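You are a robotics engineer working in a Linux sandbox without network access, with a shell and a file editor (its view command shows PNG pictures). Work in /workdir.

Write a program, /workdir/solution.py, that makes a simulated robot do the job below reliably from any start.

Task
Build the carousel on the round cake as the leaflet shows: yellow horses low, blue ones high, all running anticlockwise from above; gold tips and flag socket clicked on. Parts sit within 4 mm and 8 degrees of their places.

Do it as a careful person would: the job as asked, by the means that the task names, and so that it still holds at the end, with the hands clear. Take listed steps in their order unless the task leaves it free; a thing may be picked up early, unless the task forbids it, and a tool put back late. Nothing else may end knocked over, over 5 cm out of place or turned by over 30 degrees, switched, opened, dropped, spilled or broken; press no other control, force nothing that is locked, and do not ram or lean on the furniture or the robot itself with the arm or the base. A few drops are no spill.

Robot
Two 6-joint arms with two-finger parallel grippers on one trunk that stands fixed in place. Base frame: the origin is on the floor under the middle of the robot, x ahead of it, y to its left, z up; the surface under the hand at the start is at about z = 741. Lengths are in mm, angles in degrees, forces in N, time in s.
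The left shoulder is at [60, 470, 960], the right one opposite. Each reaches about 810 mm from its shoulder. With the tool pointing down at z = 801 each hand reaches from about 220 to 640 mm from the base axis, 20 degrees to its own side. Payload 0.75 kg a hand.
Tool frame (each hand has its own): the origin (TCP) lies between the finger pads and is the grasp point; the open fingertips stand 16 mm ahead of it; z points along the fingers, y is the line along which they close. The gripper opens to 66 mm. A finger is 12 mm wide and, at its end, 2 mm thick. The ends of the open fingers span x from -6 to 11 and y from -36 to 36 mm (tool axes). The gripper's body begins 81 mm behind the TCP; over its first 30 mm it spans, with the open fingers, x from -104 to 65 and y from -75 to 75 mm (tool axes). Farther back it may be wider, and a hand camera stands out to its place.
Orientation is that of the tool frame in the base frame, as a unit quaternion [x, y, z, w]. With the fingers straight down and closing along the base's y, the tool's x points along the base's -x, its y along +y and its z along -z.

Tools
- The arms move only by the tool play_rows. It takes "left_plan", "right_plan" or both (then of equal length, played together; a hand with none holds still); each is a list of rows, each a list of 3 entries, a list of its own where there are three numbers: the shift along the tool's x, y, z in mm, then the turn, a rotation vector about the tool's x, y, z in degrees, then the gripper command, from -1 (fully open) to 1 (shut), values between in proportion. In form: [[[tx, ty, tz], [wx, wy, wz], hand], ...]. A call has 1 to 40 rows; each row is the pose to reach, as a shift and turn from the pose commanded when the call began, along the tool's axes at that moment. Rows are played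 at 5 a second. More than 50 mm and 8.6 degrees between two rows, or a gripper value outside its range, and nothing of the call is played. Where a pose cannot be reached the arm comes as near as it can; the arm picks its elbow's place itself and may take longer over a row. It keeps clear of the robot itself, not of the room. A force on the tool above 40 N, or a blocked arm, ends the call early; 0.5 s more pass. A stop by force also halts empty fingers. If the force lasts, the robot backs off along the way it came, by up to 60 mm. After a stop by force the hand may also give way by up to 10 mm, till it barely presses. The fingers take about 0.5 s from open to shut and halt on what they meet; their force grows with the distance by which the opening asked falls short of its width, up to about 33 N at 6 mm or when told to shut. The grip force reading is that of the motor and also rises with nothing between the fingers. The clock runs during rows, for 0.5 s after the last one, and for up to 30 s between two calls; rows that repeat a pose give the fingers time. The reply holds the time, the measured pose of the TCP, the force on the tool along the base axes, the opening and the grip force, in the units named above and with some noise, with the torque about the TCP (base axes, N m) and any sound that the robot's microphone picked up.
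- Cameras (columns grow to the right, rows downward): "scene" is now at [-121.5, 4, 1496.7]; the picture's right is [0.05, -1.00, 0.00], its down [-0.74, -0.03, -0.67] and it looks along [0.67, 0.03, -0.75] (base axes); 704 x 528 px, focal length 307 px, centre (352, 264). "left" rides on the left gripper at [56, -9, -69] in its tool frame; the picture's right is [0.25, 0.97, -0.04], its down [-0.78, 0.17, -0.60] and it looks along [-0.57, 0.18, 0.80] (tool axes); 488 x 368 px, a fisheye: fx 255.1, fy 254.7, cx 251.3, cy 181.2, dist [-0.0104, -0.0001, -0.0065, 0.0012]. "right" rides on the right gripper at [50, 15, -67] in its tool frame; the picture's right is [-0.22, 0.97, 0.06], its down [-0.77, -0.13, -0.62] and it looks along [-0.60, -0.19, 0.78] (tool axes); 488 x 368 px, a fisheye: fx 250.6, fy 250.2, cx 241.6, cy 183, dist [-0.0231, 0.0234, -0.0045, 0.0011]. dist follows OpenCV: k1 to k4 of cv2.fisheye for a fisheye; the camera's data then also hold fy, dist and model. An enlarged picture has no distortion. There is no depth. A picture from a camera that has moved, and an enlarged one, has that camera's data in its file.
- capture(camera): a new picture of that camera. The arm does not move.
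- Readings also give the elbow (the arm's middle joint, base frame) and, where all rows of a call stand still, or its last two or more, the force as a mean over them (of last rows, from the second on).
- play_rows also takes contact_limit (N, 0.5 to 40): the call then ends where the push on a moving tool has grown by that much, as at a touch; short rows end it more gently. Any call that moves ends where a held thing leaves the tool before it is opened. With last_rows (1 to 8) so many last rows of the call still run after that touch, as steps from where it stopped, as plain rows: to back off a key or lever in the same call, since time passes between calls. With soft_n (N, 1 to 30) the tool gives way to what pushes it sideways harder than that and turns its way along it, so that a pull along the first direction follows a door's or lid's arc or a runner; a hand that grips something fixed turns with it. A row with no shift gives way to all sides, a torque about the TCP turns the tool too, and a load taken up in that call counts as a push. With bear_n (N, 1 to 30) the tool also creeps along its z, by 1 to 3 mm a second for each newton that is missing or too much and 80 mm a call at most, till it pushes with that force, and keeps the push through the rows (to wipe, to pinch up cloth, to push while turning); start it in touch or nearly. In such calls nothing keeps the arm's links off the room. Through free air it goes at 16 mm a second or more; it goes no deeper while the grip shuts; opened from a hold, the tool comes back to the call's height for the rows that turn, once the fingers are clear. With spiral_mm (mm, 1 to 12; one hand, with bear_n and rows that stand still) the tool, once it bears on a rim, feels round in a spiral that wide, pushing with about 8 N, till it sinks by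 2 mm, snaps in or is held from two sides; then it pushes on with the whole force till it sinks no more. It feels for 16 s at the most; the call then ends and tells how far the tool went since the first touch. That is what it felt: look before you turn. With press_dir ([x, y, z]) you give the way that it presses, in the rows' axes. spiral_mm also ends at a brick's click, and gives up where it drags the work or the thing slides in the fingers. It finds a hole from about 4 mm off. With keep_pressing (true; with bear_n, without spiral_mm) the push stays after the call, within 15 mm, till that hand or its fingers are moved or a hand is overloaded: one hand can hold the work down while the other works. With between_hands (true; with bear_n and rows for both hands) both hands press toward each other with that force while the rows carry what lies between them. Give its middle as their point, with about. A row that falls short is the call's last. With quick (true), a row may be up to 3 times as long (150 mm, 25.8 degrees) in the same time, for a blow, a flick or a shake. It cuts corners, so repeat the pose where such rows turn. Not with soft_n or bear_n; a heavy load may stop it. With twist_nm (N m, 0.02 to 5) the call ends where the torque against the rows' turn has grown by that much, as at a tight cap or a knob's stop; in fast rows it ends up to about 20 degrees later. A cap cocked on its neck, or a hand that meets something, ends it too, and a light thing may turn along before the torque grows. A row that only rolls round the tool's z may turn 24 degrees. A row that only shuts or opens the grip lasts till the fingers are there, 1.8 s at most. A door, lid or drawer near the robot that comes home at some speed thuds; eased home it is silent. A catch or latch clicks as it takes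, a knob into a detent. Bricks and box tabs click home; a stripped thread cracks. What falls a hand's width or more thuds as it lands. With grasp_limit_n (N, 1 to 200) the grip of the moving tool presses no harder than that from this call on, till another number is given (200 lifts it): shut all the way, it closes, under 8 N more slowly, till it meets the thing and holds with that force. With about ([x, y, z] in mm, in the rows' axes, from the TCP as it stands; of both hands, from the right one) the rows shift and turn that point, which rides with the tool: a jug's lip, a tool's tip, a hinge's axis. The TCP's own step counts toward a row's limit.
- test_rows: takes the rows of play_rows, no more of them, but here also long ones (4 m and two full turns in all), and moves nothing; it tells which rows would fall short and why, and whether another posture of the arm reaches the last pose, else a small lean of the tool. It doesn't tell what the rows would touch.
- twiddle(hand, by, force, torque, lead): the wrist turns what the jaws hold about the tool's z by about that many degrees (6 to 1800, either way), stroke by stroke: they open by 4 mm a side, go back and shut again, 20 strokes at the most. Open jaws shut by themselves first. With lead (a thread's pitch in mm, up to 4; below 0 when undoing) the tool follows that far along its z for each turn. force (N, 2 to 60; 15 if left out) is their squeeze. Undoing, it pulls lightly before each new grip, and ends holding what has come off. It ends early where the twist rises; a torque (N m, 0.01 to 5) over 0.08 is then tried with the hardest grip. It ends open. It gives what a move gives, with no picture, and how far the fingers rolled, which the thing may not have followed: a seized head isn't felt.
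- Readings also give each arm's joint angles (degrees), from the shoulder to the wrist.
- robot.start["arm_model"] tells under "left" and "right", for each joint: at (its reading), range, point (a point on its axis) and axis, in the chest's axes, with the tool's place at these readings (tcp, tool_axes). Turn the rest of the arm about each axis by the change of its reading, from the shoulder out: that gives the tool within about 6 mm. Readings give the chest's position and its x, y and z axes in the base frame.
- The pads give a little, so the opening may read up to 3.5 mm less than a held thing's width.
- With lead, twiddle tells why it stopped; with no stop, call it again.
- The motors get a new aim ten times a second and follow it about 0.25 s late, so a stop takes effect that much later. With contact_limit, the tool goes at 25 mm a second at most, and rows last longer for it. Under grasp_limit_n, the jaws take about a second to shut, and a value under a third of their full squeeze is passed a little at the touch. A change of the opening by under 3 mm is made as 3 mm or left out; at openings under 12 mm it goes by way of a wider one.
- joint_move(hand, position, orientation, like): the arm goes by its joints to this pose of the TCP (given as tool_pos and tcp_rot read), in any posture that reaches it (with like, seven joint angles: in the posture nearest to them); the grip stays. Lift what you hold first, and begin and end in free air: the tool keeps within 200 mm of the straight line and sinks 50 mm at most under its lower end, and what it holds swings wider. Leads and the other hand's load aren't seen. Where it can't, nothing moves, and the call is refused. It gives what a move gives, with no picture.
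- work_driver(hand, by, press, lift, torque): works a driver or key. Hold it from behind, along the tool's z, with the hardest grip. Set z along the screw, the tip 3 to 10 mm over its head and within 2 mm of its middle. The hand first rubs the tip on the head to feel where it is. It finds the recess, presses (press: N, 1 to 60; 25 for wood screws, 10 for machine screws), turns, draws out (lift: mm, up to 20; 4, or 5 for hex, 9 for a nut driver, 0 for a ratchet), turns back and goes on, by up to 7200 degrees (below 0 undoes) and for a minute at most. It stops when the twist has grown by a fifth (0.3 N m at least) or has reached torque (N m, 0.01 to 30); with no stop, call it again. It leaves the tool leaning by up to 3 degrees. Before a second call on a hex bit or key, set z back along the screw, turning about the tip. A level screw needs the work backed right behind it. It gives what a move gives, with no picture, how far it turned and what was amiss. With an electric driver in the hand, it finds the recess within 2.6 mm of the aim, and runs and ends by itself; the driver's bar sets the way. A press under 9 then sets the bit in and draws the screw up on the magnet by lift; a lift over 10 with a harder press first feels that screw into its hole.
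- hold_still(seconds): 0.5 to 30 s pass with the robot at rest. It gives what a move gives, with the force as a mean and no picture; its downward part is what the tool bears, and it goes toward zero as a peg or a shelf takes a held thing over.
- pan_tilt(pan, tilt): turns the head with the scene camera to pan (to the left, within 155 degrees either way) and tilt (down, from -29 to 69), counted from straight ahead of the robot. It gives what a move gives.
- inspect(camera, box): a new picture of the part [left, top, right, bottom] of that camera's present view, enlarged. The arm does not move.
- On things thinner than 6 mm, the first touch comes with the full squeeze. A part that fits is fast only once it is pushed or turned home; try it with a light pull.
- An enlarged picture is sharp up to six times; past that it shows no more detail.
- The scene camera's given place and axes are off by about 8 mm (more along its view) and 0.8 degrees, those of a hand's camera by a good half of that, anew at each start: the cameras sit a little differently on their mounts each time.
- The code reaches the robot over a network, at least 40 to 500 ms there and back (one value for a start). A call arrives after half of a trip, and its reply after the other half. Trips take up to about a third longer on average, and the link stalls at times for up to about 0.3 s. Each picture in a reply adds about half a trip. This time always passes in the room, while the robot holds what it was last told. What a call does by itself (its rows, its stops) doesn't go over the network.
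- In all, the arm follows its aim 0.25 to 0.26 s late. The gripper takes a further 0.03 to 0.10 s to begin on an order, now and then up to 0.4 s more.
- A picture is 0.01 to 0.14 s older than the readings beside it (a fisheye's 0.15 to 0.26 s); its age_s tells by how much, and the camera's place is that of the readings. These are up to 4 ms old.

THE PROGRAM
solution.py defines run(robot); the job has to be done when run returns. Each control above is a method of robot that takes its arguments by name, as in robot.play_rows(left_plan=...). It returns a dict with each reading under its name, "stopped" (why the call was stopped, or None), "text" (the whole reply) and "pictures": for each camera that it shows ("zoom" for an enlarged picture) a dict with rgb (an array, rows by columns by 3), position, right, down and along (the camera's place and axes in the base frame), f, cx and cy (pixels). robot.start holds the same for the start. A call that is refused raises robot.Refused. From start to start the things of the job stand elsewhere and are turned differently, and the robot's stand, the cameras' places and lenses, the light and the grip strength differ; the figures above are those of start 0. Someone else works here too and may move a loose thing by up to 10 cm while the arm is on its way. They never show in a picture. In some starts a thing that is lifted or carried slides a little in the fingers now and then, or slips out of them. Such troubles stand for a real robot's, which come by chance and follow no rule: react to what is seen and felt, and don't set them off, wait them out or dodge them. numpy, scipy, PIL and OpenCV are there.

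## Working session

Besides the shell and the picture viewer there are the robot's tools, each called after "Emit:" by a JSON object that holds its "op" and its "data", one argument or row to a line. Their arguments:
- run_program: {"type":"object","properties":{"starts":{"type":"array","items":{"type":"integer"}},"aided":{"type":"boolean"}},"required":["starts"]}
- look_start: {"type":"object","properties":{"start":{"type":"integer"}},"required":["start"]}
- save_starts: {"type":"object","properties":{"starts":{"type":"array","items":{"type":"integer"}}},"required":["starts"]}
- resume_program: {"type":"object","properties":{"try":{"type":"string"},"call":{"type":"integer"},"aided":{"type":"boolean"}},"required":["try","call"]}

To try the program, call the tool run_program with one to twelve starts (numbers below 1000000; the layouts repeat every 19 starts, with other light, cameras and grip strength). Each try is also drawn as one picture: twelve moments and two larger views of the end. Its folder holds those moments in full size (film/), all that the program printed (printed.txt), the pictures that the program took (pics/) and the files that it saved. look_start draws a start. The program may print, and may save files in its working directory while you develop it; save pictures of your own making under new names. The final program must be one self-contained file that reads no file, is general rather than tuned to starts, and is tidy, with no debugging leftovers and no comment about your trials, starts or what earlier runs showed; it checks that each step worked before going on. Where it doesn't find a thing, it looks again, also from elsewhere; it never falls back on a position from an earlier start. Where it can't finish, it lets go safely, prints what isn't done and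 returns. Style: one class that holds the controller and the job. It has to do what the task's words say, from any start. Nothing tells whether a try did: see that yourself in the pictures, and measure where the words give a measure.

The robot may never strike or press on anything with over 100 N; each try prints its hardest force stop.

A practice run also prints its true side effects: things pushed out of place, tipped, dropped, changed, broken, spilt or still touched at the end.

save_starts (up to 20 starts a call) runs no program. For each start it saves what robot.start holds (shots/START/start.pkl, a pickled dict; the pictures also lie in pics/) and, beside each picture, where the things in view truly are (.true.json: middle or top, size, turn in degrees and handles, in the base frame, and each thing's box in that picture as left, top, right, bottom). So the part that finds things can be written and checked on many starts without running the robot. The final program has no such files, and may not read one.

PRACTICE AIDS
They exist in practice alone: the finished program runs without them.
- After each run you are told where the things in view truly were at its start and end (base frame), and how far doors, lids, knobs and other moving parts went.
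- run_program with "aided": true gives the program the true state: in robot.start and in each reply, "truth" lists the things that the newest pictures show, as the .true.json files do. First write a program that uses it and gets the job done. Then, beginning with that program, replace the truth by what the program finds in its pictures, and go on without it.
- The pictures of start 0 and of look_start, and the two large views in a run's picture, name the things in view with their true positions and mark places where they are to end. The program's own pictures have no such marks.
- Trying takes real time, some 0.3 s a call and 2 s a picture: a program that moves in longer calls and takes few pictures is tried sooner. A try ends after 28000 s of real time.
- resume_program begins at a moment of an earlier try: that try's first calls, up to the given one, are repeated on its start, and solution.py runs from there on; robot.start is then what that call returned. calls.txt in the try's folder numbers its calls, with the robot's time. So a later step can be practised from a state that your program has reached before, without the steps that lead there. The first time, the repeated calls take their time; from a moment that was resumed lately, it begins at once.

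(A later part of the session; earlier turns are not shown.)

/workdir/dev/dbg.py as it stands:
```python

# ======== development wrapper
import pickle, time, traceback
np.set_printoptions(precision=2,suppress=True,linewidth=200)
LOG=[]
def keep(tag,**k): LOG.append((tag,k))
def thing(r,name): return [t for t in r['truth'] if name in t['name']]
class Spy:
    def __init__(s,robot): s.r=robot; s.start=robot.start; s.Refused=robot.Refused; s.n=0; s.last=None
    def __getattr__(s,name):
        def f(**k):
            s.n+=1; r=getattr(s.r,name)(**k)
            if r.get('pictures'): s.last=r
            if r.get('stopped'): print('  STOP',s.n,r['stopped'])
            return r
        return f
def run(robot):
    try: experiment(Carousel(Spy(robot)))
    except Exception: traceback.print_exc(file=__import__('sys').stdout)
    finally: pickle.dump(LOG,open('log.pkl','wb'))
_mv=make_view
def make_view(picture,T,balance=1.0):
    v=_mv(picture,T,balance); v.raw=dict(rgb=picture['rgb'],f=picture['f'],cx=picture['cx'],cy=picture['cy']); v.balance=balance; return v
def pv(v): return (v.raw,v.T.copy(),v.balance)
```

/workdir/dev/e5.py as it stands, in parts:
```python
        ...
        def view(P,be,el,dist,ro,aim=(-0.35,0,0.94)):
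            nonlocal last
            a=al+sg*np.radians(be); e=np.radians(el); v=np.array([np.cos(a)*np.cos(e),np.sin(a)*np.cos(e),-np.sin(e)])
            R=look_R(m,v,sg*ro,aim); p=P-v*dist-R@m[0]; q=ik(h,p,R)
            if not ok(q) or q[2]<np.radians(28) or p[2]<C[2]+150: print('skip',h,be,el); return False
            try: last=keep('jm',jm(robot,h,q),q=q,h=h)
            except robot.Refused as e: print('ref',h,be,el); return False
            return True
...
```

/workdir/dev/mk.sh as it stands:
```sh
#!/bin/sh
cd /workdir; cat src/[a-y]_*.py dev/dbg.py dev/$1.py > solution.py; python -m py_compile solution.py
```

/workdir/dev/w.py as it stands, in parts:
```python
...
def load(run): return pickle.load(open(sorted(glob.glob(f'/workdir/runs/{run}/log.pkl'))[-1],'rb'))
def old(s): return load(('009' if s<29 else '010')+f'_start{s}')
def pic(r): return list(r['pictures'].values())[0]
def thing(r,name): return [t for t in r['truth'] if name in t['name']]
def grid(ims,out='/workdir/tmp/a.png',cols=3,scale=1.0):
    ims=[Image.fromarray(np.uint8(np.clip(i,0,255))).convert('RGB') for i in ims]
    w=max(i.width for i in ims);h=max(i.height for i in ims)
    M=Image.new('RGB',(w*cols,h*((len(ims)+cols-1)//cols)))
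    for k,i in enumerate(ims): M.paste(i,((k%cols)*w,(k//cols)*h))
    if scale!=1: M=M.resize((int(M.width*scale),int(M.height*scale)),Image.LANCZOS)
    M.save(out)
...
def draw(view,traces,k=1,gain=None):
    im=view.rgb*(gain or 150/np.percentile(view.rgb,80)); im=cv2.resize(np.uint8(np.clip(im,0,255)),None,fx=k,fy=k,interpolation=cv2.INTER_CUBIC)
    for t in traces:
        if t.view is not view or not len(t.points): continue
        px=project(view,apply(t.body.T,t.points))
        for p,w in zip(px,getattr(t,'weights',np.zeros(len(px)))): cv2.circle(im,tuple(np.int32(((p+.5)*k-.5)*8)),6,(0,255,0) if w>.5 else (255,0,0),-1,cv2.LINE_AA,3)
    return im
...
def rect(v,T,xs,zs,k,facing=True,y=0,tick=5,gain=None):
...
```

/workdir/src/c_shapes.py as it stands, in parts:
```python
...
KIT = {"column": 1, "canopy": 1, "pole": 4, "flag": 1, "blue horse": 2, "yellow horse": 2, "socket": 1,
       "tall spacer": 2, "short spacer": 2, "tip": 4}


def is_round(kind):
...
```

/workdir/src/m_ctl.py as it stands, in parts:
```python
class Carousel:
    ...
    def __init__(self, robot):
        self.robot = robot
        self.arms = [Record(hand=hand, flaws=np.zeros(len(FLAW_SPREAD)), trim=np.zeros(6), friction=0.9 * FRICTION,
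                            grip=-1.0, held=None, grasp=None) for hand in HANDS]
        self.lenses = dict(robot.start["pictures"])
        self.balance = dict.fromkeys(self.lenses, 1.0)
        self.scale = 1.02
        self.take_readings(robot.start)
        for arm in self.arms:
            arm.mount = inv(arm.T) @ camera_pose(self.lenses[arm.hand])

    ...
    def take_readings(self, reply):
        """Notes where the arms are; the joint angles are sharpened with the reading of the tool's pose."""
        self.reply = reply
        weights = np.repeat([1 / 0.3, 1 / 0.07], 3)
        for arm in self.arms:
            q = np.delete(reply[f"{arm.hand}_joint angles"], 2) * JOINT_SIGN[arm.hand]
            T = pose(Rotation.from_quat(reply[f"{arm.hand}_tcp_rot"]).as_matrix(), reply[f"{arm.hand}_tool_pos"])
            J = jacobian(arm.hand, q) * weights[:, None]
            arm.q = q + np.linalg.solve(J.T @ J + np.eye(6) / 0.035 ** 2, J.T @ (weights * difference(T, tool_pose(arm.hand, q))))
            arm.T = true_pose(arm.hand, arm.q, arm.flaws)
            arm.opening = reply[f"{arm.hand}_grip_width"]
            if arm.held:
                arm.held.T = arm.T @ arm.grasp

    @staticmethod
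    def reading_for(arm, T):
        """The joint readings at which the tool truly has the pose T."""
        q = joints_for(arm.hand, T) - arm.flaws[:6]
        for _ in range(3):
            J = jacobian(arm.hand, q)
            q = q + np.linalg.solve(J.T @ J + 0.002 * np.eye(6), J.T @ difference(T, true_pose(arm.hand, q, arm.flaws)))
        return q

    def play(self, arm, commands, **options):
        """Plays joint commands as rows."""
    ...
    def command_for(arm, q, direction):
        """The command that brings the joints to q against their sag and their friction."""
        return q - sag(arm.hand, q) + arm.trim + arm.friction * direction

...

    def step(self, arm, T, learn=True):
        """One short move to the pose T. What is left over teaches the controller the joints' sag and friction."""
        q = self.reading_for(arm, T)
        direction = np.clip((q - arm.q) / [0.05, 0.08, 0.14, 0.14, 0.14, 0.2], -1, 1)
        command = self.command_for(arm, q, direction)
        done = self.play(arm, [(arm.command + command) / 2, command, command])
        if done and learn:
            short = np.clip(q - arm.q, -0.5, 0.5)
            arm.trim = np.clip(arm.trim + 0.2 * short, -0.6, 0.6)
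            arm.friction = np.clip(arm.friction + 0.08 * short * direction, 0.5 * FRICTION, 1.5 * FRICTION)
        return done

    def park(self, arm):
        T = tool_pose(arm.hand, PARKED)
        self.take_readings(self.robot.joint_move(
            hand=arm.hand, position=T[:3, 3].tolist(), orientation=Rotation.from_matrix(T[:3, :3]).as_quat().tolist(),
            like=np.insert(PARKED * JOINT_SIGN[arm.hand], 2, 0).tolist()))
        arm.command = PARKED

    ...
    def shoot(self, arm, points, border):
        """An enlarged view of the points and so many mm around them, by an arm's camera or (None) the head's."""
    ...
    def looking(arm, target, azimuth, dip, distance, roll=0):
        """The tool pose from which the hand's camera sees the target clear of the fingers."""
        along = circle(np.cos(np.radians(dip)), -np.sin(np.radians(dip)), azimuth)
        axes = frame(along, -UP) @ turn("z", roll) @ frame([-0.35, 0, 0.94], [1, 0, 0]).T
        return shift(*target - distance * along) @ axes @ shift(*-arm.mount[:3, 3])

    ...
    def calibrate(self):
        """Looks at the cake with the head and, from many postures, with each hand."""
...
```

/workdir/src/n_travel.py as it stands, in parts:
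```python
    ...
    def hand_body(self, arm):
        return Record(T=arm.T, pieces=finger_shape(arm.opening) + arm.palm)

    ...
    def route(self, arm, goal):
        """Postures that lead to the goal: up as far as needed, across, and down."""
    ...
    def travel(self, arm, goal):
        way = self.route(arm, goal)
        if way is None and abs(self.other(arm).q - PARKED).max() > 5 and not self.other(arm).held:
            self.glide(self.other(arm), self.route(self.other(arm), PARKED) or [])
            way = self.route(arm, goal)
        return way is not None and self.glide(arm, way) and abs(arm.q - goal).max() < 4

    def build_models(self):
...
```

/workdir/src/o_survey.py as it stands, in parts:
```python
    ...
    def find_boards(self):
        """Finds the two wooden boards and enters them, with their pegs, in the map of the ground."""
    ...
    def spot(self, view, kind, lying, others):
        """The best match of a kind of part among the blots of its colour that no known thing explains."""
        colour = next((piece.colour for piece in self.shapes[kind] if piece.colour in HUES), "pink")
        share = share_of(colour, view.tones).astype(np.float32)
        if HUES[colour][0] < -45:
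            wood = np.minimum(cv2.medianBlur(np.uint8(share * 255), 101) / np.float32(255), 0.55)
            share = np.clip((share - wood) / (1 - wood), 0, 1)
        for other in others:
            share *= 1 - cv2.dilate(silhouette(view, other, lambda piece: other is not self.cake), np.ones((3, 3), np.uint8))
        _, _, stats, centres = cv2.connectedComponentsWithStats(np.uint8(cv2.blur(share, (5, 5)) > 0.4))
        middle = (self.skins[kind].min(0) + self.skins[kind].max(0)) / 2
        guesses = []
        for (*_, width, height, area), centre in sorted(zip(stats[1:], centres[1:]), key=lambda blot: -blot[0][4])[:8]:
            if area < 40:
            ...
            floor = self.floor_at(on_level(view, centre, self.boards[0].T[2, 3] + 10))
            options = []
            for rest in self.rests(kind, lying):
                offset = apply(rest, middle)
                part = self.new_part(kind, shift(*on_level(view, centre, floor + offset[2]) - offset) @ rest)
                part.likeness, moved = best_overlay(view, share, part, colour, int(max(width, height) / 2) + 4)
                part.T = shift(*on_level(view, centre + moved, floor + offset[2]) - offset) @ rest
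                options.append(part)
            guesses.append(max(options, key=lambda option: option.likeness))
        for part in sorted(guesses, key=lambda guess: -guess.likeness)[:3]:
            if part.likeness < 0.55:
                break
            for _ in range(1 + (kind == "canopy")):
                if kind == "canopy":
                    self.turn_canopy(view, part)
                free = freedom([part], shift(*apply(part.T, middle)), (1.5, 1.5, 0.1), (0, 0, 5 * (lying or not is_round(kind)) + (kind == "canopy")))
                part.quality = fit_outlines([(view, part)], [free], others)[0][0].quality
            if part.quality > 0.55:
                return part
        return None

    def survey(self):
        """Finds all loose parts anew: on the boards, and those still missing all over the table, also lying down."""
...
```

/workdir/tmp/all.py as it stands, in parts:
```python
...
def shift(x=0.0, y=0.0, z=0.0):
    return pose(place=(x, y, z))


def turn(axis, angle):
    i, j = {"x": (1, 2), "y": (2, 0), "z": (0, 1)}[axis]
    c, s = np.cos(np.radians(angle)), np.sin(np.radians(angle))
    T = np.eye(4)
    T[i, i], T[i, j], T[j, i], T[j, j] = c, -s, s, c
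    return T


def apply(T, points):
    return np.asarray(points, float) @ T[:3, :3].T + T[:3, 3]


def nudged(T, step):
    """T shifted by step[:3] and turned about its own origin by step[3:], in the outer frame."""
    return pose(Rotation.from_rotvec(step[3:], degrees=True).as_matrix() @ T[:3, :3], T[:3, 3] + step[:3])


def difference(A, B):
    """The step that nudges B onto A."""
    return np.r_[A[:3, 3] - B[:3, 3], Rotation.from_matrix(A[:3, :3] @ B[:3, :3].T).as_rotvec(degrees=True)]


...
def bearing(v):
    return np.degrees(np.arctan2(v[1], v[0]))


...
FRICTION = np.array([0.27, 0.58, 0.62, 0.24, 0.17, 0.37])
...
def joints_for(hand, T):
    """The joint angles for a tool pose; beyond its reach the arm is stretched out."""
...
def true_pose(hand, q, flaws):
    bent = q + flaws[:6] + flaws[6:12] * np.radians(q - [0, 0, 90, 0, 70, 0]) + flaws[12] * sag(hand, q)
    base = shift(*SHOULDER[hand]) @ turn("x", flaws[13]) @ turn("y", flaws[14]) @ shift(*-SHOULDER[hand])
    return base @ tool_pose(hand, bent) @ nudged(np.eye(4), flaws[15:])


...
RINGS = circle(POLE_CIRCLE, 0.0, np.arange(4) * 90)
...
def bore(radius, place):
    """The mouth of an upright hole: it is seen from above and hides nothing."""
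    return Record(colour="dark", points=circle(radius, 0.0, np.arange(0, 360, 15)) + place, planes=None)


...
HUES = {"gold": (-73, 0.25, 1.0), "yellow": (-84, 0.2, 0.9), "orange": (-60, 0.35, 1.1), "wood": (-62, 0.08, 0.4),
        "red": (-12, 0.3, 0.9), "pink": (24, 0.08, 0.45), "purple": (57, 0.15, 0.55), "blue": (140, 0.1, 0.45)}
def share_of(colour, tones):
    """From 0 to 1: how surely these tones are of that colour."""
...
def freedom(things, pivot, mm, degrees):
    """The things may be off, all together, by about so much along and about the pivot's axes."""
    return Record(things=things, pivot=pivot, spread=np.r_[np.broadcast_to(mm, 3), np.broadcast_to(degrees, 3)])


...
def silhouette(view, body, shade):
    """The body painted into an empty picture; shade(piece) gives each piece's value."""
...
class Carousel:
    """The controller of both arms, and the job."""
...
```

```bash
cd /workdir && python - <<'E'
s=open('src/m_ctl.py').read()
s=s.replace("grip=-1.0, held=None, grasp=None)","bias=np.zeros(6), grip=-1.0, held=None, grasp=None)")
s=s.replace("arm.T = true_pose(arm.hand, arm.q, arm.flaws)\n","arm.T = nudged(true_pose(arm.hand, arm.q, arm.flaws), arm.bias)\n")
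a=s.index("    def step(self"); b=s.index("    def park(")
s=s[:a]+'''    def step(self, arm, T, learn=True, stride=6.0):
        """A straight move to the pose T. What is left over teaches the controller the joints' sag and friction."""
        way = difference(T, arm.T)
        count = max(2, int(max(norm(way[:3]) / stride, norm(way[3:]) / 3)) + 1)
        postures = [arm.q] + [self.reading_for(arm, nudged(nudged(arm.T, way * k / count), -arm.bias)) for k in range(1, count + 1)]
        commands = []
        for k, q in enumerate(postures[1:]):
            direction = np.clip((q - postures[max(k - 5, 0)]) / [0.05, 0.08, 0.14, 0.14, 0.14, 0.2], -1, 1)
            commands.append(self.command_for(arm, q, direction))
        done = self.play(arm, commands + commands[-1:])
        if done and learn:
            short = np.clip(postures[-1] - arm.q, -0.5, 0.5)
            arm.trim = np.clip(arm.trim + 0.2 * short, -0.6, 0.6)
            arm.friction = np.clip(arm.friction + 0.08 * short * direction, 0.5 * FRICTION, 1.5 * FRICTION)
        return done

'''+s[b:]
a=s.index("    @staticmethod\n    def looking(")
s=s[:a]+'''    def observe(self, eyes, bodies, freedoms, points, border):
        """Fits the bodies to new pictures of the points, and learns from them where the hands are.

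        Gives the quality of each body's outline in each picture."""
        views = [self.shoot(eye, points, border) for eye in eyes]
        hands = [self.hand_body(arm) for arm in self.arms]
        freedoms = freedoms + [freedom([view], view.T, 0.8, 0) for eye, view in zip(eyes, views) if view and not eye]
        for arm, hand in zip(self.arms, hands):
            riders = [arm.held] + [view for eye, view in zip(eyes, views) if eye is arm]
            freedoms.append(freedom([hand, *filter(None, riders)], arm.T, 1.0, 0.25))
        pairs = [(view, body) for body in bodies for view in views if view]
        traces, _ = fit_outlines(pairs, freedoms, [self.cake, *self.boards, *self.parts, *hands])
        for arm, hand in zip(self.arms, hands):
            arm.T, arm.bias = hand.T, difference(hand.T, true_pose(arm.hand, arm.q, arm.flaws))
            if arm.held:
                arm.grasp = inv(arm.T) @ arm.held.T
        qualities = iter(trace.quality for trace in traces)
        return np.array([[next(qualities) if view else 0.0 for view in views] for _ in bodies])

'''+s[a:]
open('src/m_ctl.py','w').write(s)
s=open('src/n_travel.py').read()
s=s.replace("        way = self.route(arm, goal)\n        if way is None and","        arm.bias = np.zeros(6)\n        way = self.route(arm, goal)\n        if way is None and")
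open('src/n_travel.py','w').write(s)
s=open('src/o_survey.py').read()
s=s.replace("if part.likeness < 0.55","if part.likeness < 0.45")
s=s.replace('''        if HUES[colour][0] < -45:
''','''        if colour in ("gold", "orange"):
            share = np.maximum(share_of("gold", view.tones), share_of("orange", view.tones)).astype(np.float32)
        if HUES[colour][0] < -45:
''')
s=s.replace('''            guesses.append(max(options, key=lambda option: option.likeness))
        for part in sorted(guesses, key=lambda guess: -guess.likeness)[:3]:
            if part.likeness < 0.45:
                break
''','''            part = max(options, key=lambda option: option.likeness)
            if part.likeness > 0.45:
                if kind in LOOKALIKES:
                    hue = np.median(bearing(view.tones[silhouette(view, part, lambda piece: 1) > 0].T))
                    part.likeness += 0.06 * hue * (1 if colour == "orange" else -1)
                guesses.append(part)
        for part in sorted(guesses, key=lambda guess: -guess.likeness)[:3]:
''')
open('src/o_survey.py','w').write(s)
s=open('src/c_shapes.py').read()
s=s.replace('"short spacer": 2, "tip": 4}\n','"short spacer": 2, "tip": 4}\nLOOKALIKES = {"short spacer": "tip", "tip": "short spacer"}\n')
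open('src/c_shapes.py','w').write(s)
s=open('dev/dbg.py').read()
s=s.replace("            if r.get('stopped')","            for ln in r['text'].splitlines():\n                if any(w in ln.lower() for w in('sound','click','thud','heard')): print('  SOUND',s.n,ln[:150])\n            if r.get('stopped')")
s+='''
_fo=fit_outlines
def fit_outlines(pairs,freedoms,others,**k):
    if not getattr(Spy,'log',0): return _fo(pairs,freedoms,others,**k)
    vs={id(v):v for v,_ in pairs}; st=[(v,v.rgb,v.tones) for v in vs.values()]
    for v in vs.values(): v.rgb=v.tones=None
    keep('fit',n=Spy.me.n,blob=pickle.dumps((pairs,freedoms,others,k)))
    for v,a,b in st: v.rgb,v.tones=a,b
    return _fo(pairs,freedoms,others,**k)
def checkpoint(c,tag):
    pickle.dump({k:v for k,v in c.__dict__.items() if k!='robot'},open(f'state_{c.robot.n}.pkl','wb')); print('CHECKPOINT',tag,c.robot.n,c.reply['t'])
def restore(c,run,n):
    c.__dict__.update(pickle.load(open(f'/workdir/runs/{run}/state_{n}.pkl','rb'))); c.robot.n=n; c.take_readings(c.robot.start)
def truth(c,name,near):
    t=thing(c.robot.last,name); t=t and min(t,key=lambda t:norm(np.array(t['centre'])-near)); return t and (t['centre'],t['tilt'],t['yaw'],t['foot_top_z'])
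def mid(c,p): return apply(p.T,(c.skins[p.kind].min(0)+c.skins[p.kind].max(0))/2)
def lean(T): return np.degrees(T[:2,2])
'''
s=s.replace("s.n=0; s.last=None","s.n=0; s.last=None; Spy.me=s")
open('dev/dbg.py','w').write(s)
E
cat >> dev/w.py <<'E'
def refit(k):
    pairs,fr,ot,kw=pickle.loads(k['blob']); vs=list({id(v):v for v,_ in pairs}.values())
    for v in vs: n=make_view(v.raw,v.T,v.balance); v.rgb,v.tones=n.rgb,n.tones
    return vs,pairs,fr,ot,kw
def upright(v,im): return np.rot90(im,2) if v.T[2,1]>0 else im
E
cat > dev/sf.py <<'E'
# show fits: sf.py run from to [scale]
from w import *
ims=[]; sel=eval(sys.argv[2])
for t,k in load(sys.argv[1]):
    if t=='fit' and k['n'] in sel:
        vs,pairs,fr,ot,kw=refit(k); tr=fit_outlines(pairs,fr,ot,**kw)[0]; print(k['n'],[(getattr(t.body,'kind','?'),t.count,round(float(t.quality),2)) for t in tr])
        for v in vs:
            im=np.ascontiguousarray(upright(v,draw(v,tr))); im=cv2.resize(im,(488,488*im.shape[0]//im.shape[1])); cv2.putText(im,str(k['n']),(5,20),0,.7,(255,0,255),2); ims.append(im)
grid(ims,cols=int(sys.argv[4]) if len(sys.argv)>4 else 4,scale=float(sys.argv[3]) if len(sys.argv)>3 else .6)
E
cat > dev/x4.py <<'E'
def experiment(c):
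    c.calibrate(); c.build_models(); c.find_boards(); c.survey(); checkpoint(c,'surveyed'); print(c.scale,c.cake.T[:3,3],bearing(c.cake.T[:,0]))
    L,R=c.arms; P=c.cake.T[:3,3]
    T=c.looking(R,P+[200,0,10],30,25,300); print(c.travel(R,joints_for('right',T)))
    keep('leaf',v=pv(c.shoot(R,P+[200,0,60],260)))
    for y in(-130,-60,10):
        for z in(-20,60): keep('leaf',v=pv(c.shoot(R,P+[190,y,z],60)))
    for Q in (P,apply(c.cake.T,RINGS[2]*c.scale)):
        T=c.looking(R,Q,40,60,150); print(c.travel(R,joints_for('right',T))); keep('hole',v=pv(c.shoot(R,Q,20)),Q=Q,sc=c.scale)
E
dev/mk.sh x4; cd dev; python t9.py 'range(19,38)' | cut -c1-220
```

```text
19 3s colu 0/85!3 cano 59/96 pole 0/87 0/87 flag 0/75!3 blue 73/91 65/98 yell 82/100 77/95 sock 86/100 tall 86/100 83/100 shor -239/100 -248/100 tip 445/90 444/91 547/95 545/100
20 3s colu 0/86 cano?  pole 0/87 0/87 flag 0/76!3 blue 67/96 59/85 yell 82/99 76/91!3 sock 76/98 tall 83/100 75/100 shor -311/97 -316/100 tip 501/92 413/56 414/58 522/100
21 4s colu 0/85 cano 62/97 pole 0/86 0/87 flag 0/75 blue 70/89 69/100 yell 81/97 80/100 sock 81/100 tall 81/100 80/94 shor -272/100 -282/97 tip 464/73 463/90 521/88 520/87
22 3s colu 0/88 cano 47/90 pole 0/87 0/85!4 flag 0/76 blue 75/100 75/72 yell 76/97 60/72!7 sock 75/98 tall 84/100 84/100 shor -304/100 -304/96 tip 507/100 506/100 504/100 503/100
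23 3s colu 0/84 cano 54/98 pole 0/87 0/86 flag 0/76!3 blue 73/96 70/100!3 yell 79/89!3 76/96 sock 81/100 tall 83/98 72/100 shor -281/100 -283/98 tip 490/89 493/100 490/100 489/100
24 2s colu 0/82!3 cano 49/99!3 pole 0/86 0/81!6 flag 0/77!4 blue 75/100 72/100!3 yell 79/100 78/96 sock 86/100 tall 84/100 79/99 shor -249/97 -253/100 tip 506/97 505/97 503/98 503/100
25 3s colu 0/83 cano 55/94 pole 0/86!3 0/86!3 flag 0/78!3 blue 77/99 69/95 yell 79/98 78/99 sock 75/98 tall 84/100 83/95 shor -361/83!50 -363/80!60 tip? 461/84 516/98 514/100
26 3s colu 0/80 cano 62/99 pole 0/86 0/87 flag 0/78 blue 69/98 67/100 yell 79/98 73/95 sock 83/99 tall 80/98 80/96 shor -289/100 -290/97 tip 509/88 492/65 524/100 517/100
27 3s colu 0/77 cano 61/100 pole 0/87!4 0/87!4 flag 0/77 blue 75/98!4 72/100!3 yell 78/95!3 78/96!4 sock 83/100 tall 84/100!4 82/98!3 shor -309/93!4 -317/100!3 tip 485/86 521/99 520/95 519/100
28 3s colu 0/85 cano 59/96 pole 0/87 0/87 flag 0/76 blue 73/89 62/100 yell 83/100 78/98 sock 77/97 tall 85/100 84/100 shor -228/100 -231/100 tip 468/89 436/68 462/88 462/88
29 4s colu 0/82 cano 59/98 pole 0/86!3 0/86!3 flag 0/77 blue 71/99 69/88 yell 74/94 64/76 sock 78/100 tall 80/99 76/84 shor -287/100 -296/97 tip 476/90 485/95 484/94 482/100
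30 2s colu 0/90 cano 61/98 pole 0/87!5 0/87!4 flag 0/78 blue 76/98!3 70/92 yell 77/86!4 75/76!3 sock 85/100 tall 87/100!3 85/100 shor -293/100!3 -374/73!60 tip 550/100 549/100 548/100 455/100
31 2s colu 0/65 cano 60/99 pole 0/79!4 0/83 flag 0/75 blue 73/100 72/99 yell 83/96 77/98 sock 83/100 tall 86/100 79/100 shor -240/63!353 -249/100 tip 407/88 398/66 515/100 515/100
32 3s colu 0/87 cano 48/100 pole 0/87!3 0/86!4 flag 0/75 blue 70/100 69/100 yell 83/94 82/100 sock 82/100 tall 85/100 81/100 shor -293/100 -293/98 tip 525/99 524/100 524/100 521/98
33 3s colu 0/86 cano 50/98 pole 0/86!3 0/86!3 flag 0/77!3 blue 73/91 67/93 yell 85/99 82/99 sock 76/100 tall 90/100 86/100 shor -305/55!243 -345/77!61 tip 517/100 410/84 513/100 511/100
34 2s colu 0/80 cano 60/98 pole 0/85!3 0/86!3 flag 0/79!3 blue 75/100 66/99!3 yell 83/100 79/98!3 sock 83/100 tall 81/100 77/100!3 shor -248/100!34 -257/100!66 tip 518/100 516/100 515/100 511/100
35 2s colu 0/78 cano 62/98 pole 0/87!4 0/87!5 flag 0/76 blue 71/98 70/93 yell 80/100 71/98 sock 84/99 tall 84/100!3 84/100 shor -243/99 -246/100 tip 431/76 498/100 497/100 497/100
36 3s colu 0/86 cano 65/99 pole 0/85!4 0/84!4 flag 0/78 blue 71/96 67/82!3 yell 76/99 74/94 sock 75/100 tall 82/94 81/100 shor -307/100 -316/100 tip 507/97 510/94 505/90 503/97
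37 3s colu 0/80 cano 62/99 pole 0/87 0/86 flag 0/74!3 blue 69/92 64/96 yell 83/100 71/95 sock 73/99 tall 81/98 80/100 shor -307/97 -312/98 tip 535/92 534/89 533/100 529/91
```

Emit:
{"op": "run_program", "data": {
  "starts": [27],
  "aided": true
}}

```text
start 27: the program ran to its end; ended at 117 s after 81 calls; force stops 0; side effects: none; picture: runs/015_start27/film.png
truly, at the start (base frame, mm): round mint cake middle [510.0, -9.0, 769.0], turned 178.0 degrees; striped column middle [361.0, -254.0, 825.0], turned 87.0 degrees; carousel pole middle [671.0, 396.0, 807.0], turned -99.0 degrees; short spacer middle [569.0, 346.0, 762.0], turned 170.0 degrees; sugar horse middle [466.0, 395.0, 777.0], turned -94.0 degrees; carousel pole middle [663.0, 337.0, 807.0], turned -72.0 degrees; tall spacer middle [580.0, 402.0, 771.0], turned 155.0 degrees; sugar horse middle [509.0, 391.0, 777.0], turned 79.0 degrees; carousel pole middle [654.0, 282.0, 807.0], turned -65.0 degrees; short spacer middle [594.0, 288.0, 762.0], turned -141.0 degrees; sugar horse middle [491.0, 269.0, 777.0], turned 119.0 degrees; carousel pole middle [639.0, 228.0, 807.0], turned -90.0 degrees; tall spacer middle [566.0, 263.0, 771.0], turned -178.0 degrees; sugar horse middle [437.0, 288.0, 777.0], turned -84.0 degrees; carousel canopy middle [471.0, -336.0, 776.0], turned -79.0 degrees; sugar flag middle [345.0, -417.0, 762.0], turned -83.0 degrees
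truly, at the end (base frame, mm): round mint cake middle [510.0, -9.0, 769.0], turned 178.0 degrees; striped column middle [361.0, -254.0, 825.0], turned 87.0 degrees; carousel pole middle [671.0, 396.0, 807.0], turned -99.0 degrees; sugar horse middle [466.0, 395.0, 777.0], turned -94.0 degrees; carousel pole middle [663.0, 337.0, 807.0], turned -72.0 degrees; tall spacer middle [580.0, 402.0, 771.0], turned 155.0 degrees; sugar horse middle [509.0, 391.0, 777.0], turned 79.0 degrees; carousel pole middle [654.0, 282.0, 807.0], turned -65.0 degrees; sugar horse middle [491.0, 269.0, 777.0], turned 119.0 degrees; carousel pole middle [639.0, 228.0, 807.0], turned -90.0 degrees; tall spacer middle [566.0, 263.0, 771.0], turned -178.0 degrees; sugar horse middle [437.0, 288.0, 777.0], turned -84.0 degrees; carousel canopy middle [471.0, -336.0, 776.0], turned -79.0 degrees; sugar flag middle [345.0, -417.0, 762.0], turned -83.0 degrees; pole tip middle [299.0, -254.0, 763.0], turned -129.0 degrees; pole tip middle [287.0, -278.0, 763.0], turned -58.0 degrees
CHECKPOINT surveyed 69 98.6
0.9907760294307562 [517.74  -4.24 800.93] 43.20066780908158
True
False
True
```

```bash
cd /workdir/dev; python - <<'E'
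from w import *
L=load('015_start27')
ims=[np.rot90(k['v'][0]['rgb'],2) for t,k in L if t=='leaf']
k=[k for t,k in L if t=='hole'][-1]; v=make_view(*k['v']); ims.append(rect(v,shift(*k['Q'])@turn('x',90),(-12,12),(-12,12),20,False,tick=2))
grid(ims,cols=4,scale=.8)
E
```

```text
(no output)
```

View /workdir/tmp/a.png

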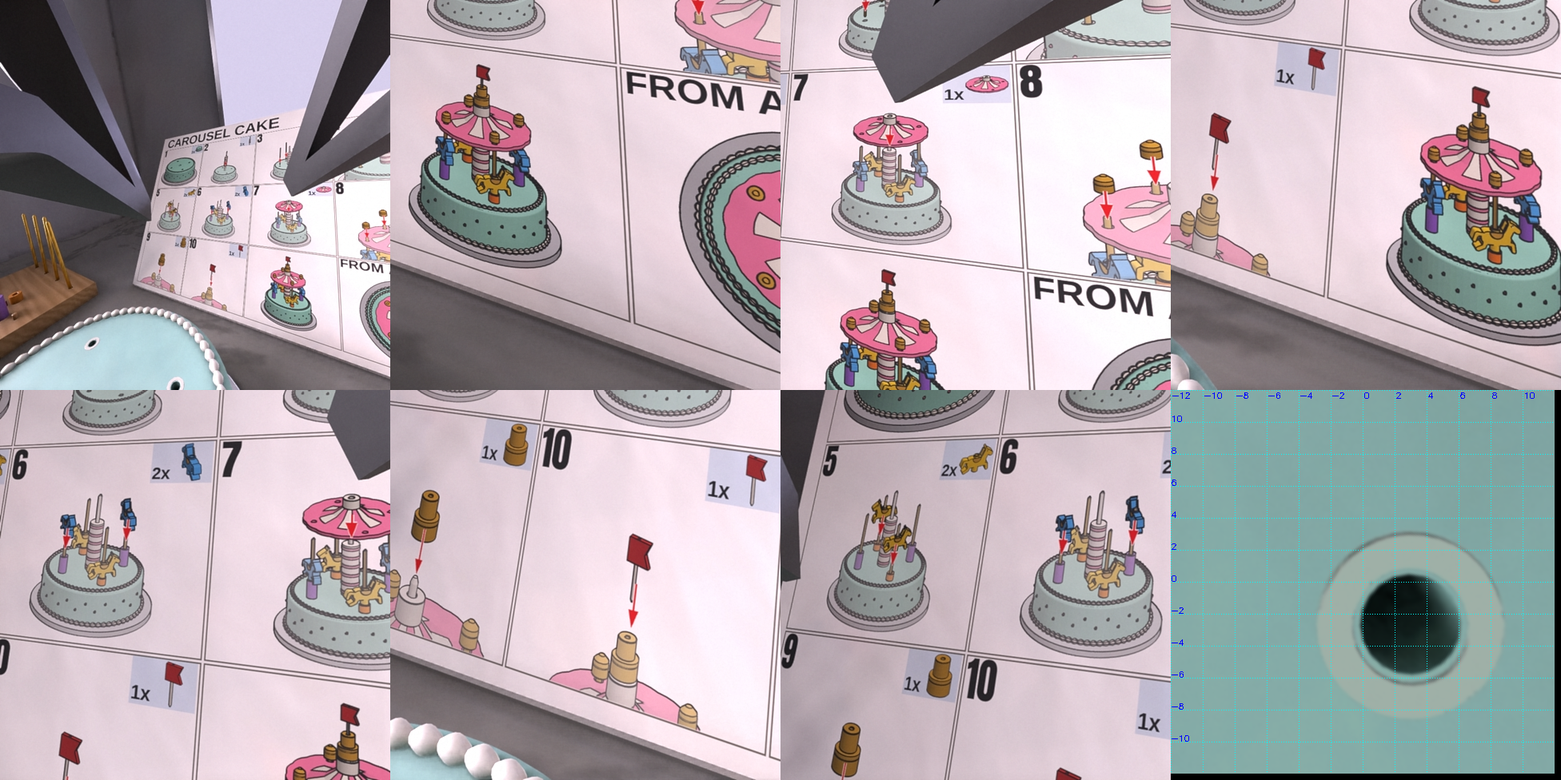

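```bash
cd /workdir/dev; tail -8 ../runs/015_start27/calls.txt | cut -c1-300; python - <<'E'
from w import *
L=load('015_start27'); S=pickle.load(open('../runs/015_start27/state_69.pkl','rb')); R=S['arms'][1]
print(R.flaws,S['arms'][0].flaws)
ims=[]
for k in [k for t,k in L if t=='hole']:
    T=k['v'][1]@inv(R.mount); print(Carousel.reading_for(R,T),joints_for('right',Carousel.looking(R,k['Q'],40,60,150)),T[:3,2],k['v'][0]['f'],k['v'][0]['cx'],k['v'][0]['cy'],k['Q'])
    v=make_view(*k['v']); ims.append(rect(v,shift(*k['Q'])@turn('x',90),(-16,16),(-16,16),15,False,tick=2))
ims.append(pic(old(25)[3][1])['rgb'][100:,300:]); grid(ims)
E
```

```text
74 111.8 s inspect
75 112.0 s inspect
76 112.2 s inspect
77 112.5 s inspect
78 115.0 s play_rows
79 115.2 s inspect
80 117.0 s play_rows
81 117.1 s inspect
[ 0.76  0.1  -0.55 -1.06 -2.51 -0.26  0.04  0.06  0.12  0.04  0.1  -0.1   0.01 -0.05  0.07  0.4   0.07  0.91 -0.17  0.01 -0.01] [-0.1   0.03 -0.3   1.77 -0.62  3.97 -0.02  0.1   0.05 -0.05 -0.01  0.    0.01  0.25  0.07  0.56 -0.25  0.24 -0.75  0.14  0.07]
[44.48 64.91 16.71 -0.6  88.29  4.22] [44.35 68.01 11.23 -0.72 91.21  4.28] [ 0.18  0.14 -0.97] 1442.9 229.0 710.5 [517.74  -4.24 800.93]
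[44.18 42.7  61.9  -1.   67.29  4.81] [44.48 42.17 61.03 -0.81 67.25  4.73] [ 0.16  0.11 -0.98] 1480.2 144.0 628.7 [472.97 -46.29 800.93]
```

View /workdir/tmp/a.png

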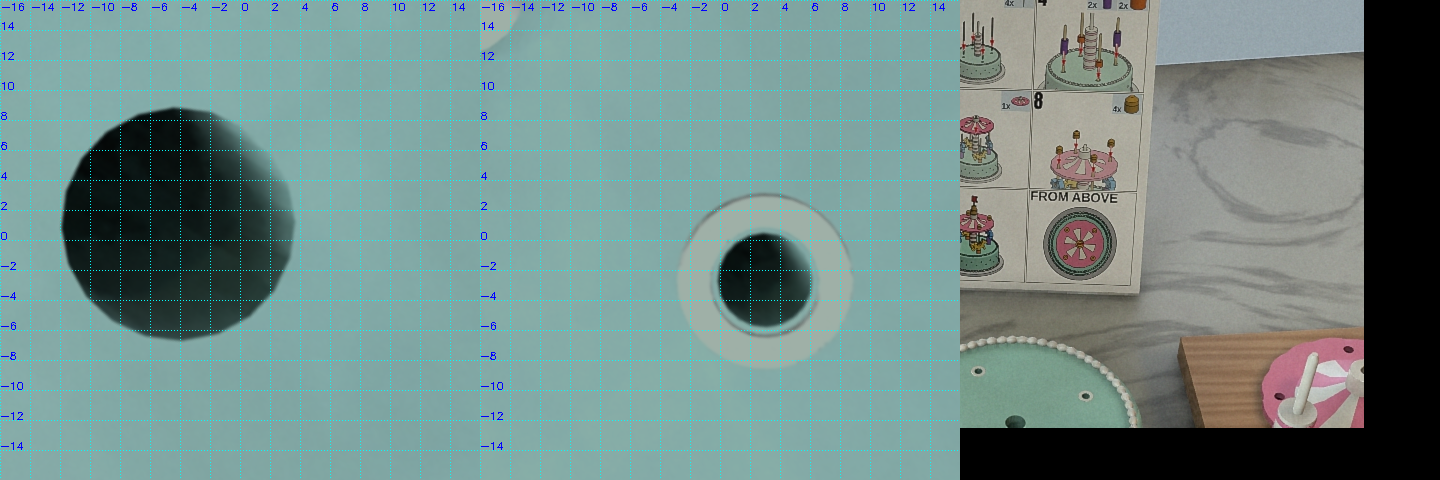

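```bash
cd /workdir; cat > dev/x5.py <<'E'
def experiment(c):
    restore(c,'015_start27',69)
    L,R=c.arms
    for ring,az,dip,dist in [(2,40,60,150),(2,40,35,150),(2,40,60,150),(2,40,70,150),(2,40,60,150),(3,30,40,150),(1,50,40,150)]:
        Q=apply(c.cake.T,RINGS[ring]*c.scale)
        q=joints_for('right',c.looking(R,Q,az,dip,dist)); ok=c.travel(R,q); T0=R.T; o=[]
        for i in range(3):
            v=c.shoot(R,Q,20); c.take_readings(c.robot.last); h=Record(T=shift(*Q),pieces=[bore(3.1,(0,0,0))])
            fit_outlines([(v,h)],[freedom([h],h.T,(2,2,0),0)],[]); o+=[h.T[:2,3]-Q[:2],round(norm(R.T[:3,3]-T0[:3,3]),2)]
        print(dip,ok,R.q-q,*o,c.robot.last['pictures']['zoom'].get('age_s'))
    print(c.robot.last['text']); print(c.robot.last.keys())
E
dev/mk.sh x5
```

```text
(no output)
```

Emit:
{"op": "resume_program", "data": {
  "try": "015_start27",
  "call": 69,
  "aided": true
}}

```text
start 27: the program ran to its end; ended at 104 s after 0 calls; force stops 0; side effects: none; picture: runs/016_start27/film.png
truly, at the start (base frame, mm): round mint cake middle [510.0, -9.0, 769.0], turned 178.0 degrees; striped column middle [361.0, -254.0, 825.0], turned 87.0 degrees; carousel pole middle [671.0, 396.0, 807.0], turned -99.0 degrees; short spacer middle [569.0, 346.0, 762.0], turned 170.0 degrees; sugar horse middle [466.0, 395.0, 777.0], turned -94.0 degrees; carousel pole middle [663.0, 337.0, 807.0], turned -72.0 degrees; tall spacer middle [580.0, 402.0, 771.0], turned 155.0 degrees; sugar horse middle [509.0, 391.0, 777.0], turned 79.0 degrees; carousel pole middle [654.0, 282.0, 807.0], turned -65.0 degrees; short spacer middle [594.0, 288.0, 762.0], turned -141.0 degrees; sugar horse middle [491.0, 269.0, 777.0], turned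 119.0 degrees; carousel pole middle [639.0, 228.0, 807.0], turned -90.0 degrees; tall spacer middle [566.0, 263.0, 771.0], turned -178.0 degrees; sugar horse middle [437.0, 288.0, 777.0], turned -84.0 degrees; carousel canopy middle [471.0, -336.0, 776.0], turned -79.0 degrees; sugar flag middle [345.0, -417.0, 762.0], turned -83.0 degrees
truly, at the end (base frame, mm): round mint cake middle [510.0, -9.0, 769.0], turned 178.0 degrees; striped column middle [361.0, -254.0, 825.0], turned 87.0 degrees; carousel pole middle [671.0, 396.0, 807.0], turned -99.0 degrees; short spacer middle [569.0, 346.0, 762.0], turned 170.0 degrees; sugar horse middle [466.0, 395.0, 777.0], turned -94.0 degrees; carousel pole middle [663.0, 337.0, 807.0], turned -72.0 degrees; tall spacer middle [580.0, 402.0, 771.0], turned 155.0 degrees; sugar horse middle [509.0, 391.0, 777.0], turned 79.0 degrees; carousel pole middle [654.0, 282.0, 807.0], turned -65.0 degrees; short spacer middle [594.0, 288.0, 762.0], turned -141.0 degrees; sugar horse middle [491.0, 269.0, 777.0], turned 119.0 degrees; carousel pole middle [639.0, 228.0, 807.0], turned -90.0 degrees; tall spacer middle [566.0, 263.0, 771.0], turned -178.0 degrees; sugar horse middle [437.0, 288.0, 777.0], turned -84.0 degrees; carousel canopy middle [471.0, -336.0, 776.0], turned -79.0 degrees; sugar flag middle [345.0, -417.0, 762.0], turned -83.0 degrees
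Traceback (most recent call last):
  File "solution.py", line 1113, in run
    try: experiment(Carousel(Spy(robot)))
                    ~~~~~~~~^^^^^^^^^^^^
  File "solution.py", line 655, in __init__
    arm.mount = inv(arm.T) @ camera_pose(self.lenses[arm.hand])
                                         ~~~~~~~~~~~^^^^^^^^^^
KeyError: 'left'
```

```bash
cd /workdir; python - <<'E'
s=open('dev/dbg.py').read()
s=s.replace("    try: experiment(Carousel(Spy(robot)))","    try:\n        if robot.start['t']>1: c=Carousel.__new__(Carousel); c.robot=Spy(robot)\n        else: c=Carousel(Spy(robot))\n        experiment(c)")
s=s.replace("c.robot.n=n; c.take_readings(c.robot.start)","c.robot.n=n; q=[a.T for a in c.arms]; c.take_readings(c.robot.start); print('replay differs',[norm(a.T[:3,3]-T[:3,3]).round(2) for a,T in zip(c.arms,q)])")
open('dev/dbg.py','w').write(s)
E
dev/mk.sh x5
```

```text
(no output)
```

Emit:
{"op": "resume_program", "data": {
  "try": "015_start27",
  "call": 69,
  "aided": true
}}

```text
start 27: the program ran to its end; ended at 110 s after 2 calls; force stops 0; side effects: none; picture: runs/017_start27/film.png
truly, at the start (base frame, mm): round mint cake middle [510.0, -9.0, 769.0], turned 178.0 degrees; striped column middle [361.0, -254.0, 825.0], turned 87.0 degrees; carousel pole middle [671.0, 396.0, 807.0], turned -99.0 degrees; short spacer middle [569.0, 346.0, 762.0], turned 170.0 degrees; sugar horse middle [466.0, 395.0, 777.0], turned -94.0 degrees; carousel pole middle [663.0, 337.0, 807.0], turned -72.0 degrees; tall spacer middle [580.0, 402.0, 771.0], turned 155.0 degrees; sugar horse middle [509.0, 391.0, 777.0], turned 79.0 degrees; carousel pole middle [654.0, 282.0, 807.0], turned -65.0 degrees; short spacer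 middle [594.0, 288.0, 762.0], turned -141.0 degrees; sugar horse middle [491.0, 269.0, 777.0], turned 119.0 degrees; carousel pole middle [639.0, 228.0, 807.0], turned -90.0 degrees; tall spacer middle [566.0, 263.0, 771.0], turned -178.0 degrees; sugar horse middle [437.0, 288.0, 777.0], turned -84.0 degrees; carousel canopy middle [471.0, -336.0, 776.0], turned -79.0 degrees; sugar flag middle [345.0, -417.0, 762.0], turned -83.0 degrees
truly, at the end (base frame, mm): round mint cake middle [510.0, -9.0, 769.0], turned 178.0 degrees; striped column middle [361.0, -254.0, 825.0], turned 87.0 degrees; carousel pole middle [671.0, 396.0, 807.0], turned -99.0 degrees; short spacer middle [569.0, 346.0, 762.0], turned 170.0 degrees; sugar horse middle [466.0, 395.0, 777.0], turned -94.0 degrees; carousel pole middle [663.0, 337.0, 807.0], turned -72.0 degrees; tall spacer middle [580.0, 402.0, 771.0], turned 155.0 degrees; sugar horse middle [509.0, 391.0, 777.0], turned 79.0 degrees; carousel pole middle [654.0, 282.0, 807.0], turned -65.0 degrees; sugar horse middle [491.0, 269.0, 777.0], turned 119.0 degrees; carousel pole middle [639.0, 228.0, 807.0], turned -90.0 degrees; tall spacer middle [566.0, 263.0, 771.0], turned -178.0 degrees; sugar horse middle [437.0, 288.0, 777.0], turned -84.0 degrees; carousel canopy middle [471.0, -336.0, 776.0], turned -79.0 degrees; sugar flag middle [345.0, -417.0, 762.0], turned -83.0 degrees; pole tip middle [299.0, -254.0, 763.0], turned -129.0 degrees
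replay differs [np.float64(0.18), np.float64(0.13)]
Traceback (most recent call last):
  File "solution.py", line 1116, in run
    experiment(c)
    ~~~~~~~~~~^^^
  File "solution.py", line 1147, in experiment
    v=c.shoot(R,Q,20); c.take_readings(c.robot.last); h=Record(T=shift(*Q),pieces=[bore(3.1,(0,0,0))])
                       ~~~~~~~~~~~~~~~^^^^^^^^^^^^^^
  File "solution.py", line 664, in take_readings
    q = np.delete(reply[f"{arm.hand}_joint angles"], 2) * JOINT_SIGN[arm.hand]
                  ~~~~~^^^^^^^^^^^^^^^^^^^^^^^^^^^^
KeyError: 'left_joint angles'
```

```bash
cd /workdir; sed -i 's/c.take_readings(c.robot.last)/c.take_readings(c.robot.hold_still(seconds=.5))/' dev/x5.py; dev/mk.sh x5
```

```text
(no output)
```

Emit:
{"op": "resume_program", "data": {
  "try": "015_start27",
  "call": 69,
  "aided": true
}}

```text
start 27: the program ran to its end; ended at 148 s after 49 calls; force stops 0; side effects: none; picture: runs/018_start27/film.png
truly, at the start (base frame, mm): round mint cake middle [510.0, -9.0, 769.0], turned 178.0 degrees; striped column middle [361.0, -254.0, 825.0], turned 87.0 degrees; carousel pole middle [671.0, 396.0, 807.0], turned -99.0 degrees; short spacer middle [569.0, 346.0, 762.0], turned 170.0 degrees; sugar horse middle [466.0, 395.0, 777.0], turned -94.0 degrees; carousel pole middle [663.0, 337.0, 807.0], turned -72.0 degrees; tall spacer middle [580.0, 402.0, 771.0], turned 155.0 degrees; sugar horse middle [509.0, 391.0, 777.0], turned 79.0 degrees; carousel pole middle [654.0, 282.0, 807.0], turned -65.0 degrees; short spacer middle [594.0, 288.0, 762.0], turned -141.0 degrees; sugar horse middle [491.0, 269.0, 777.0], turned 119.0 degrees; carousel pole middle [639.0, 228.0, 807.0], turned -90.0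 degrees; tall spacer middle [566.0, 263.0, 771.0], turned -178.0 degrees; sugar horse middle [437.0, 288.0, 777.0], turned -84.0 degrees; carousel canopy middle [471.0, -336.0, 776.0], turned -79.0 degrees; sugar flag middle [345.0, -417.0, 762.0], turned -83.0 degrees
truly, at the end (base frame, mm): round mint cake middle [510.0, -9.0, 769.0], turned 178.0 degrees; striped column middle [361.0, -254.0, 825.0], turned 87.0 degrees; carousel pole middle [671.0, 396.0, 807.0], turned -99.0 degrees; short spacer middle [569.0, 346.0, 762.0], turned 170.0 degrees; sugar horse middle [466.0, 395.0, 777.0], turned -94.0 degrees; carousel pole middle [663.0, 337.0, 807.0], turned -72.0 degrees; tall spacer middle [580.0, 402.0, 771.0], turned 155.0 degrees; sugar horse middle [509.0, 391.0, 777.0], turned 79.0 degrees; carousel pole middle [654.0, 282.0, 807.0], turned -65.0 degrees; short spacer middle [594.0, 288.0, 762.0], turned -141.0 degrees; sugar horse middle [491.0, 269.0, 777.0], turned 119.0 degrees; carousel pole middle [639.0, 228.0, 807.0], turned -90.0 degrees; tall spacer middle [566.0, 263.0, 771.0], turned -178.0 degrees; sugar horse middle [437.0, 288.0, 777.0], turned -84.0 degrees; carousel canopy middle [471.0, -336.0, 776.0], turned -79.0 degrees; sugar flag middle [345.0, -417.0, 762.0], turned -83.0 degrees
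replay differs [np.float64(0.18), np.float64(0.13)]
60 True [-0.06 -0.14 -0.31  0.02 -0.15 -0.13] [-0.31 -0.09] 0.08 [-0.42 -0.27] 0.08 [-0.43 -0.27] 0.08 0.242
35 True [-0.34  0.1  -0.07  1.06  0.09 -1.27] [ 0.2  -0.46] 0.17 [0.65 0.  ] 0.17 [ 0.65 -0.  ] 0.17 0.213
60 True [ 0.03 -0.35 -0.02  0.22 -0.16 -0.33] [-0.29 -0.47] 0.13 [-0.39 -0.62] 0.13 [-0.4  -0.62] 0.13 0.223
70 True [ 0.08 -0.2  -1.14  0.07  0.04 -0.2 ] [-0.37 -0.72] 0.37 [-0.22 -0.53] 0.37 [-0.22 -0.53] 0.37 0.239
60 True [-0.01  0.42  0.56 -0.18  0.04  0.2 ] [-0.4  -0.39] 0.04 [-0.73 -0.59] 0.04 [-0.73 -0.59] 0.04 0.235
40 True [ 0.05  0.34 -0.05  0.02 -0.02 -0.35] [-0.02 -0.03] 0.36 [ 0.  -0.1] 0.36 [-0.01 -0.09] 0.36 0.233
40 True [ 0.13 -0.32 -0.22  0.36  0.02 -0.26] [-0.06 -0.02] 0.04 [-0.05 -0.03] 0.0 [-0.06 -0.03] 0.0 0.218
5.13 times; it has an f, cx and cy of its own
dict_keys(['stopped', 'text', '5.13 times; it has an f, cx and cy of its own', 'truth', 'pictures'])
```

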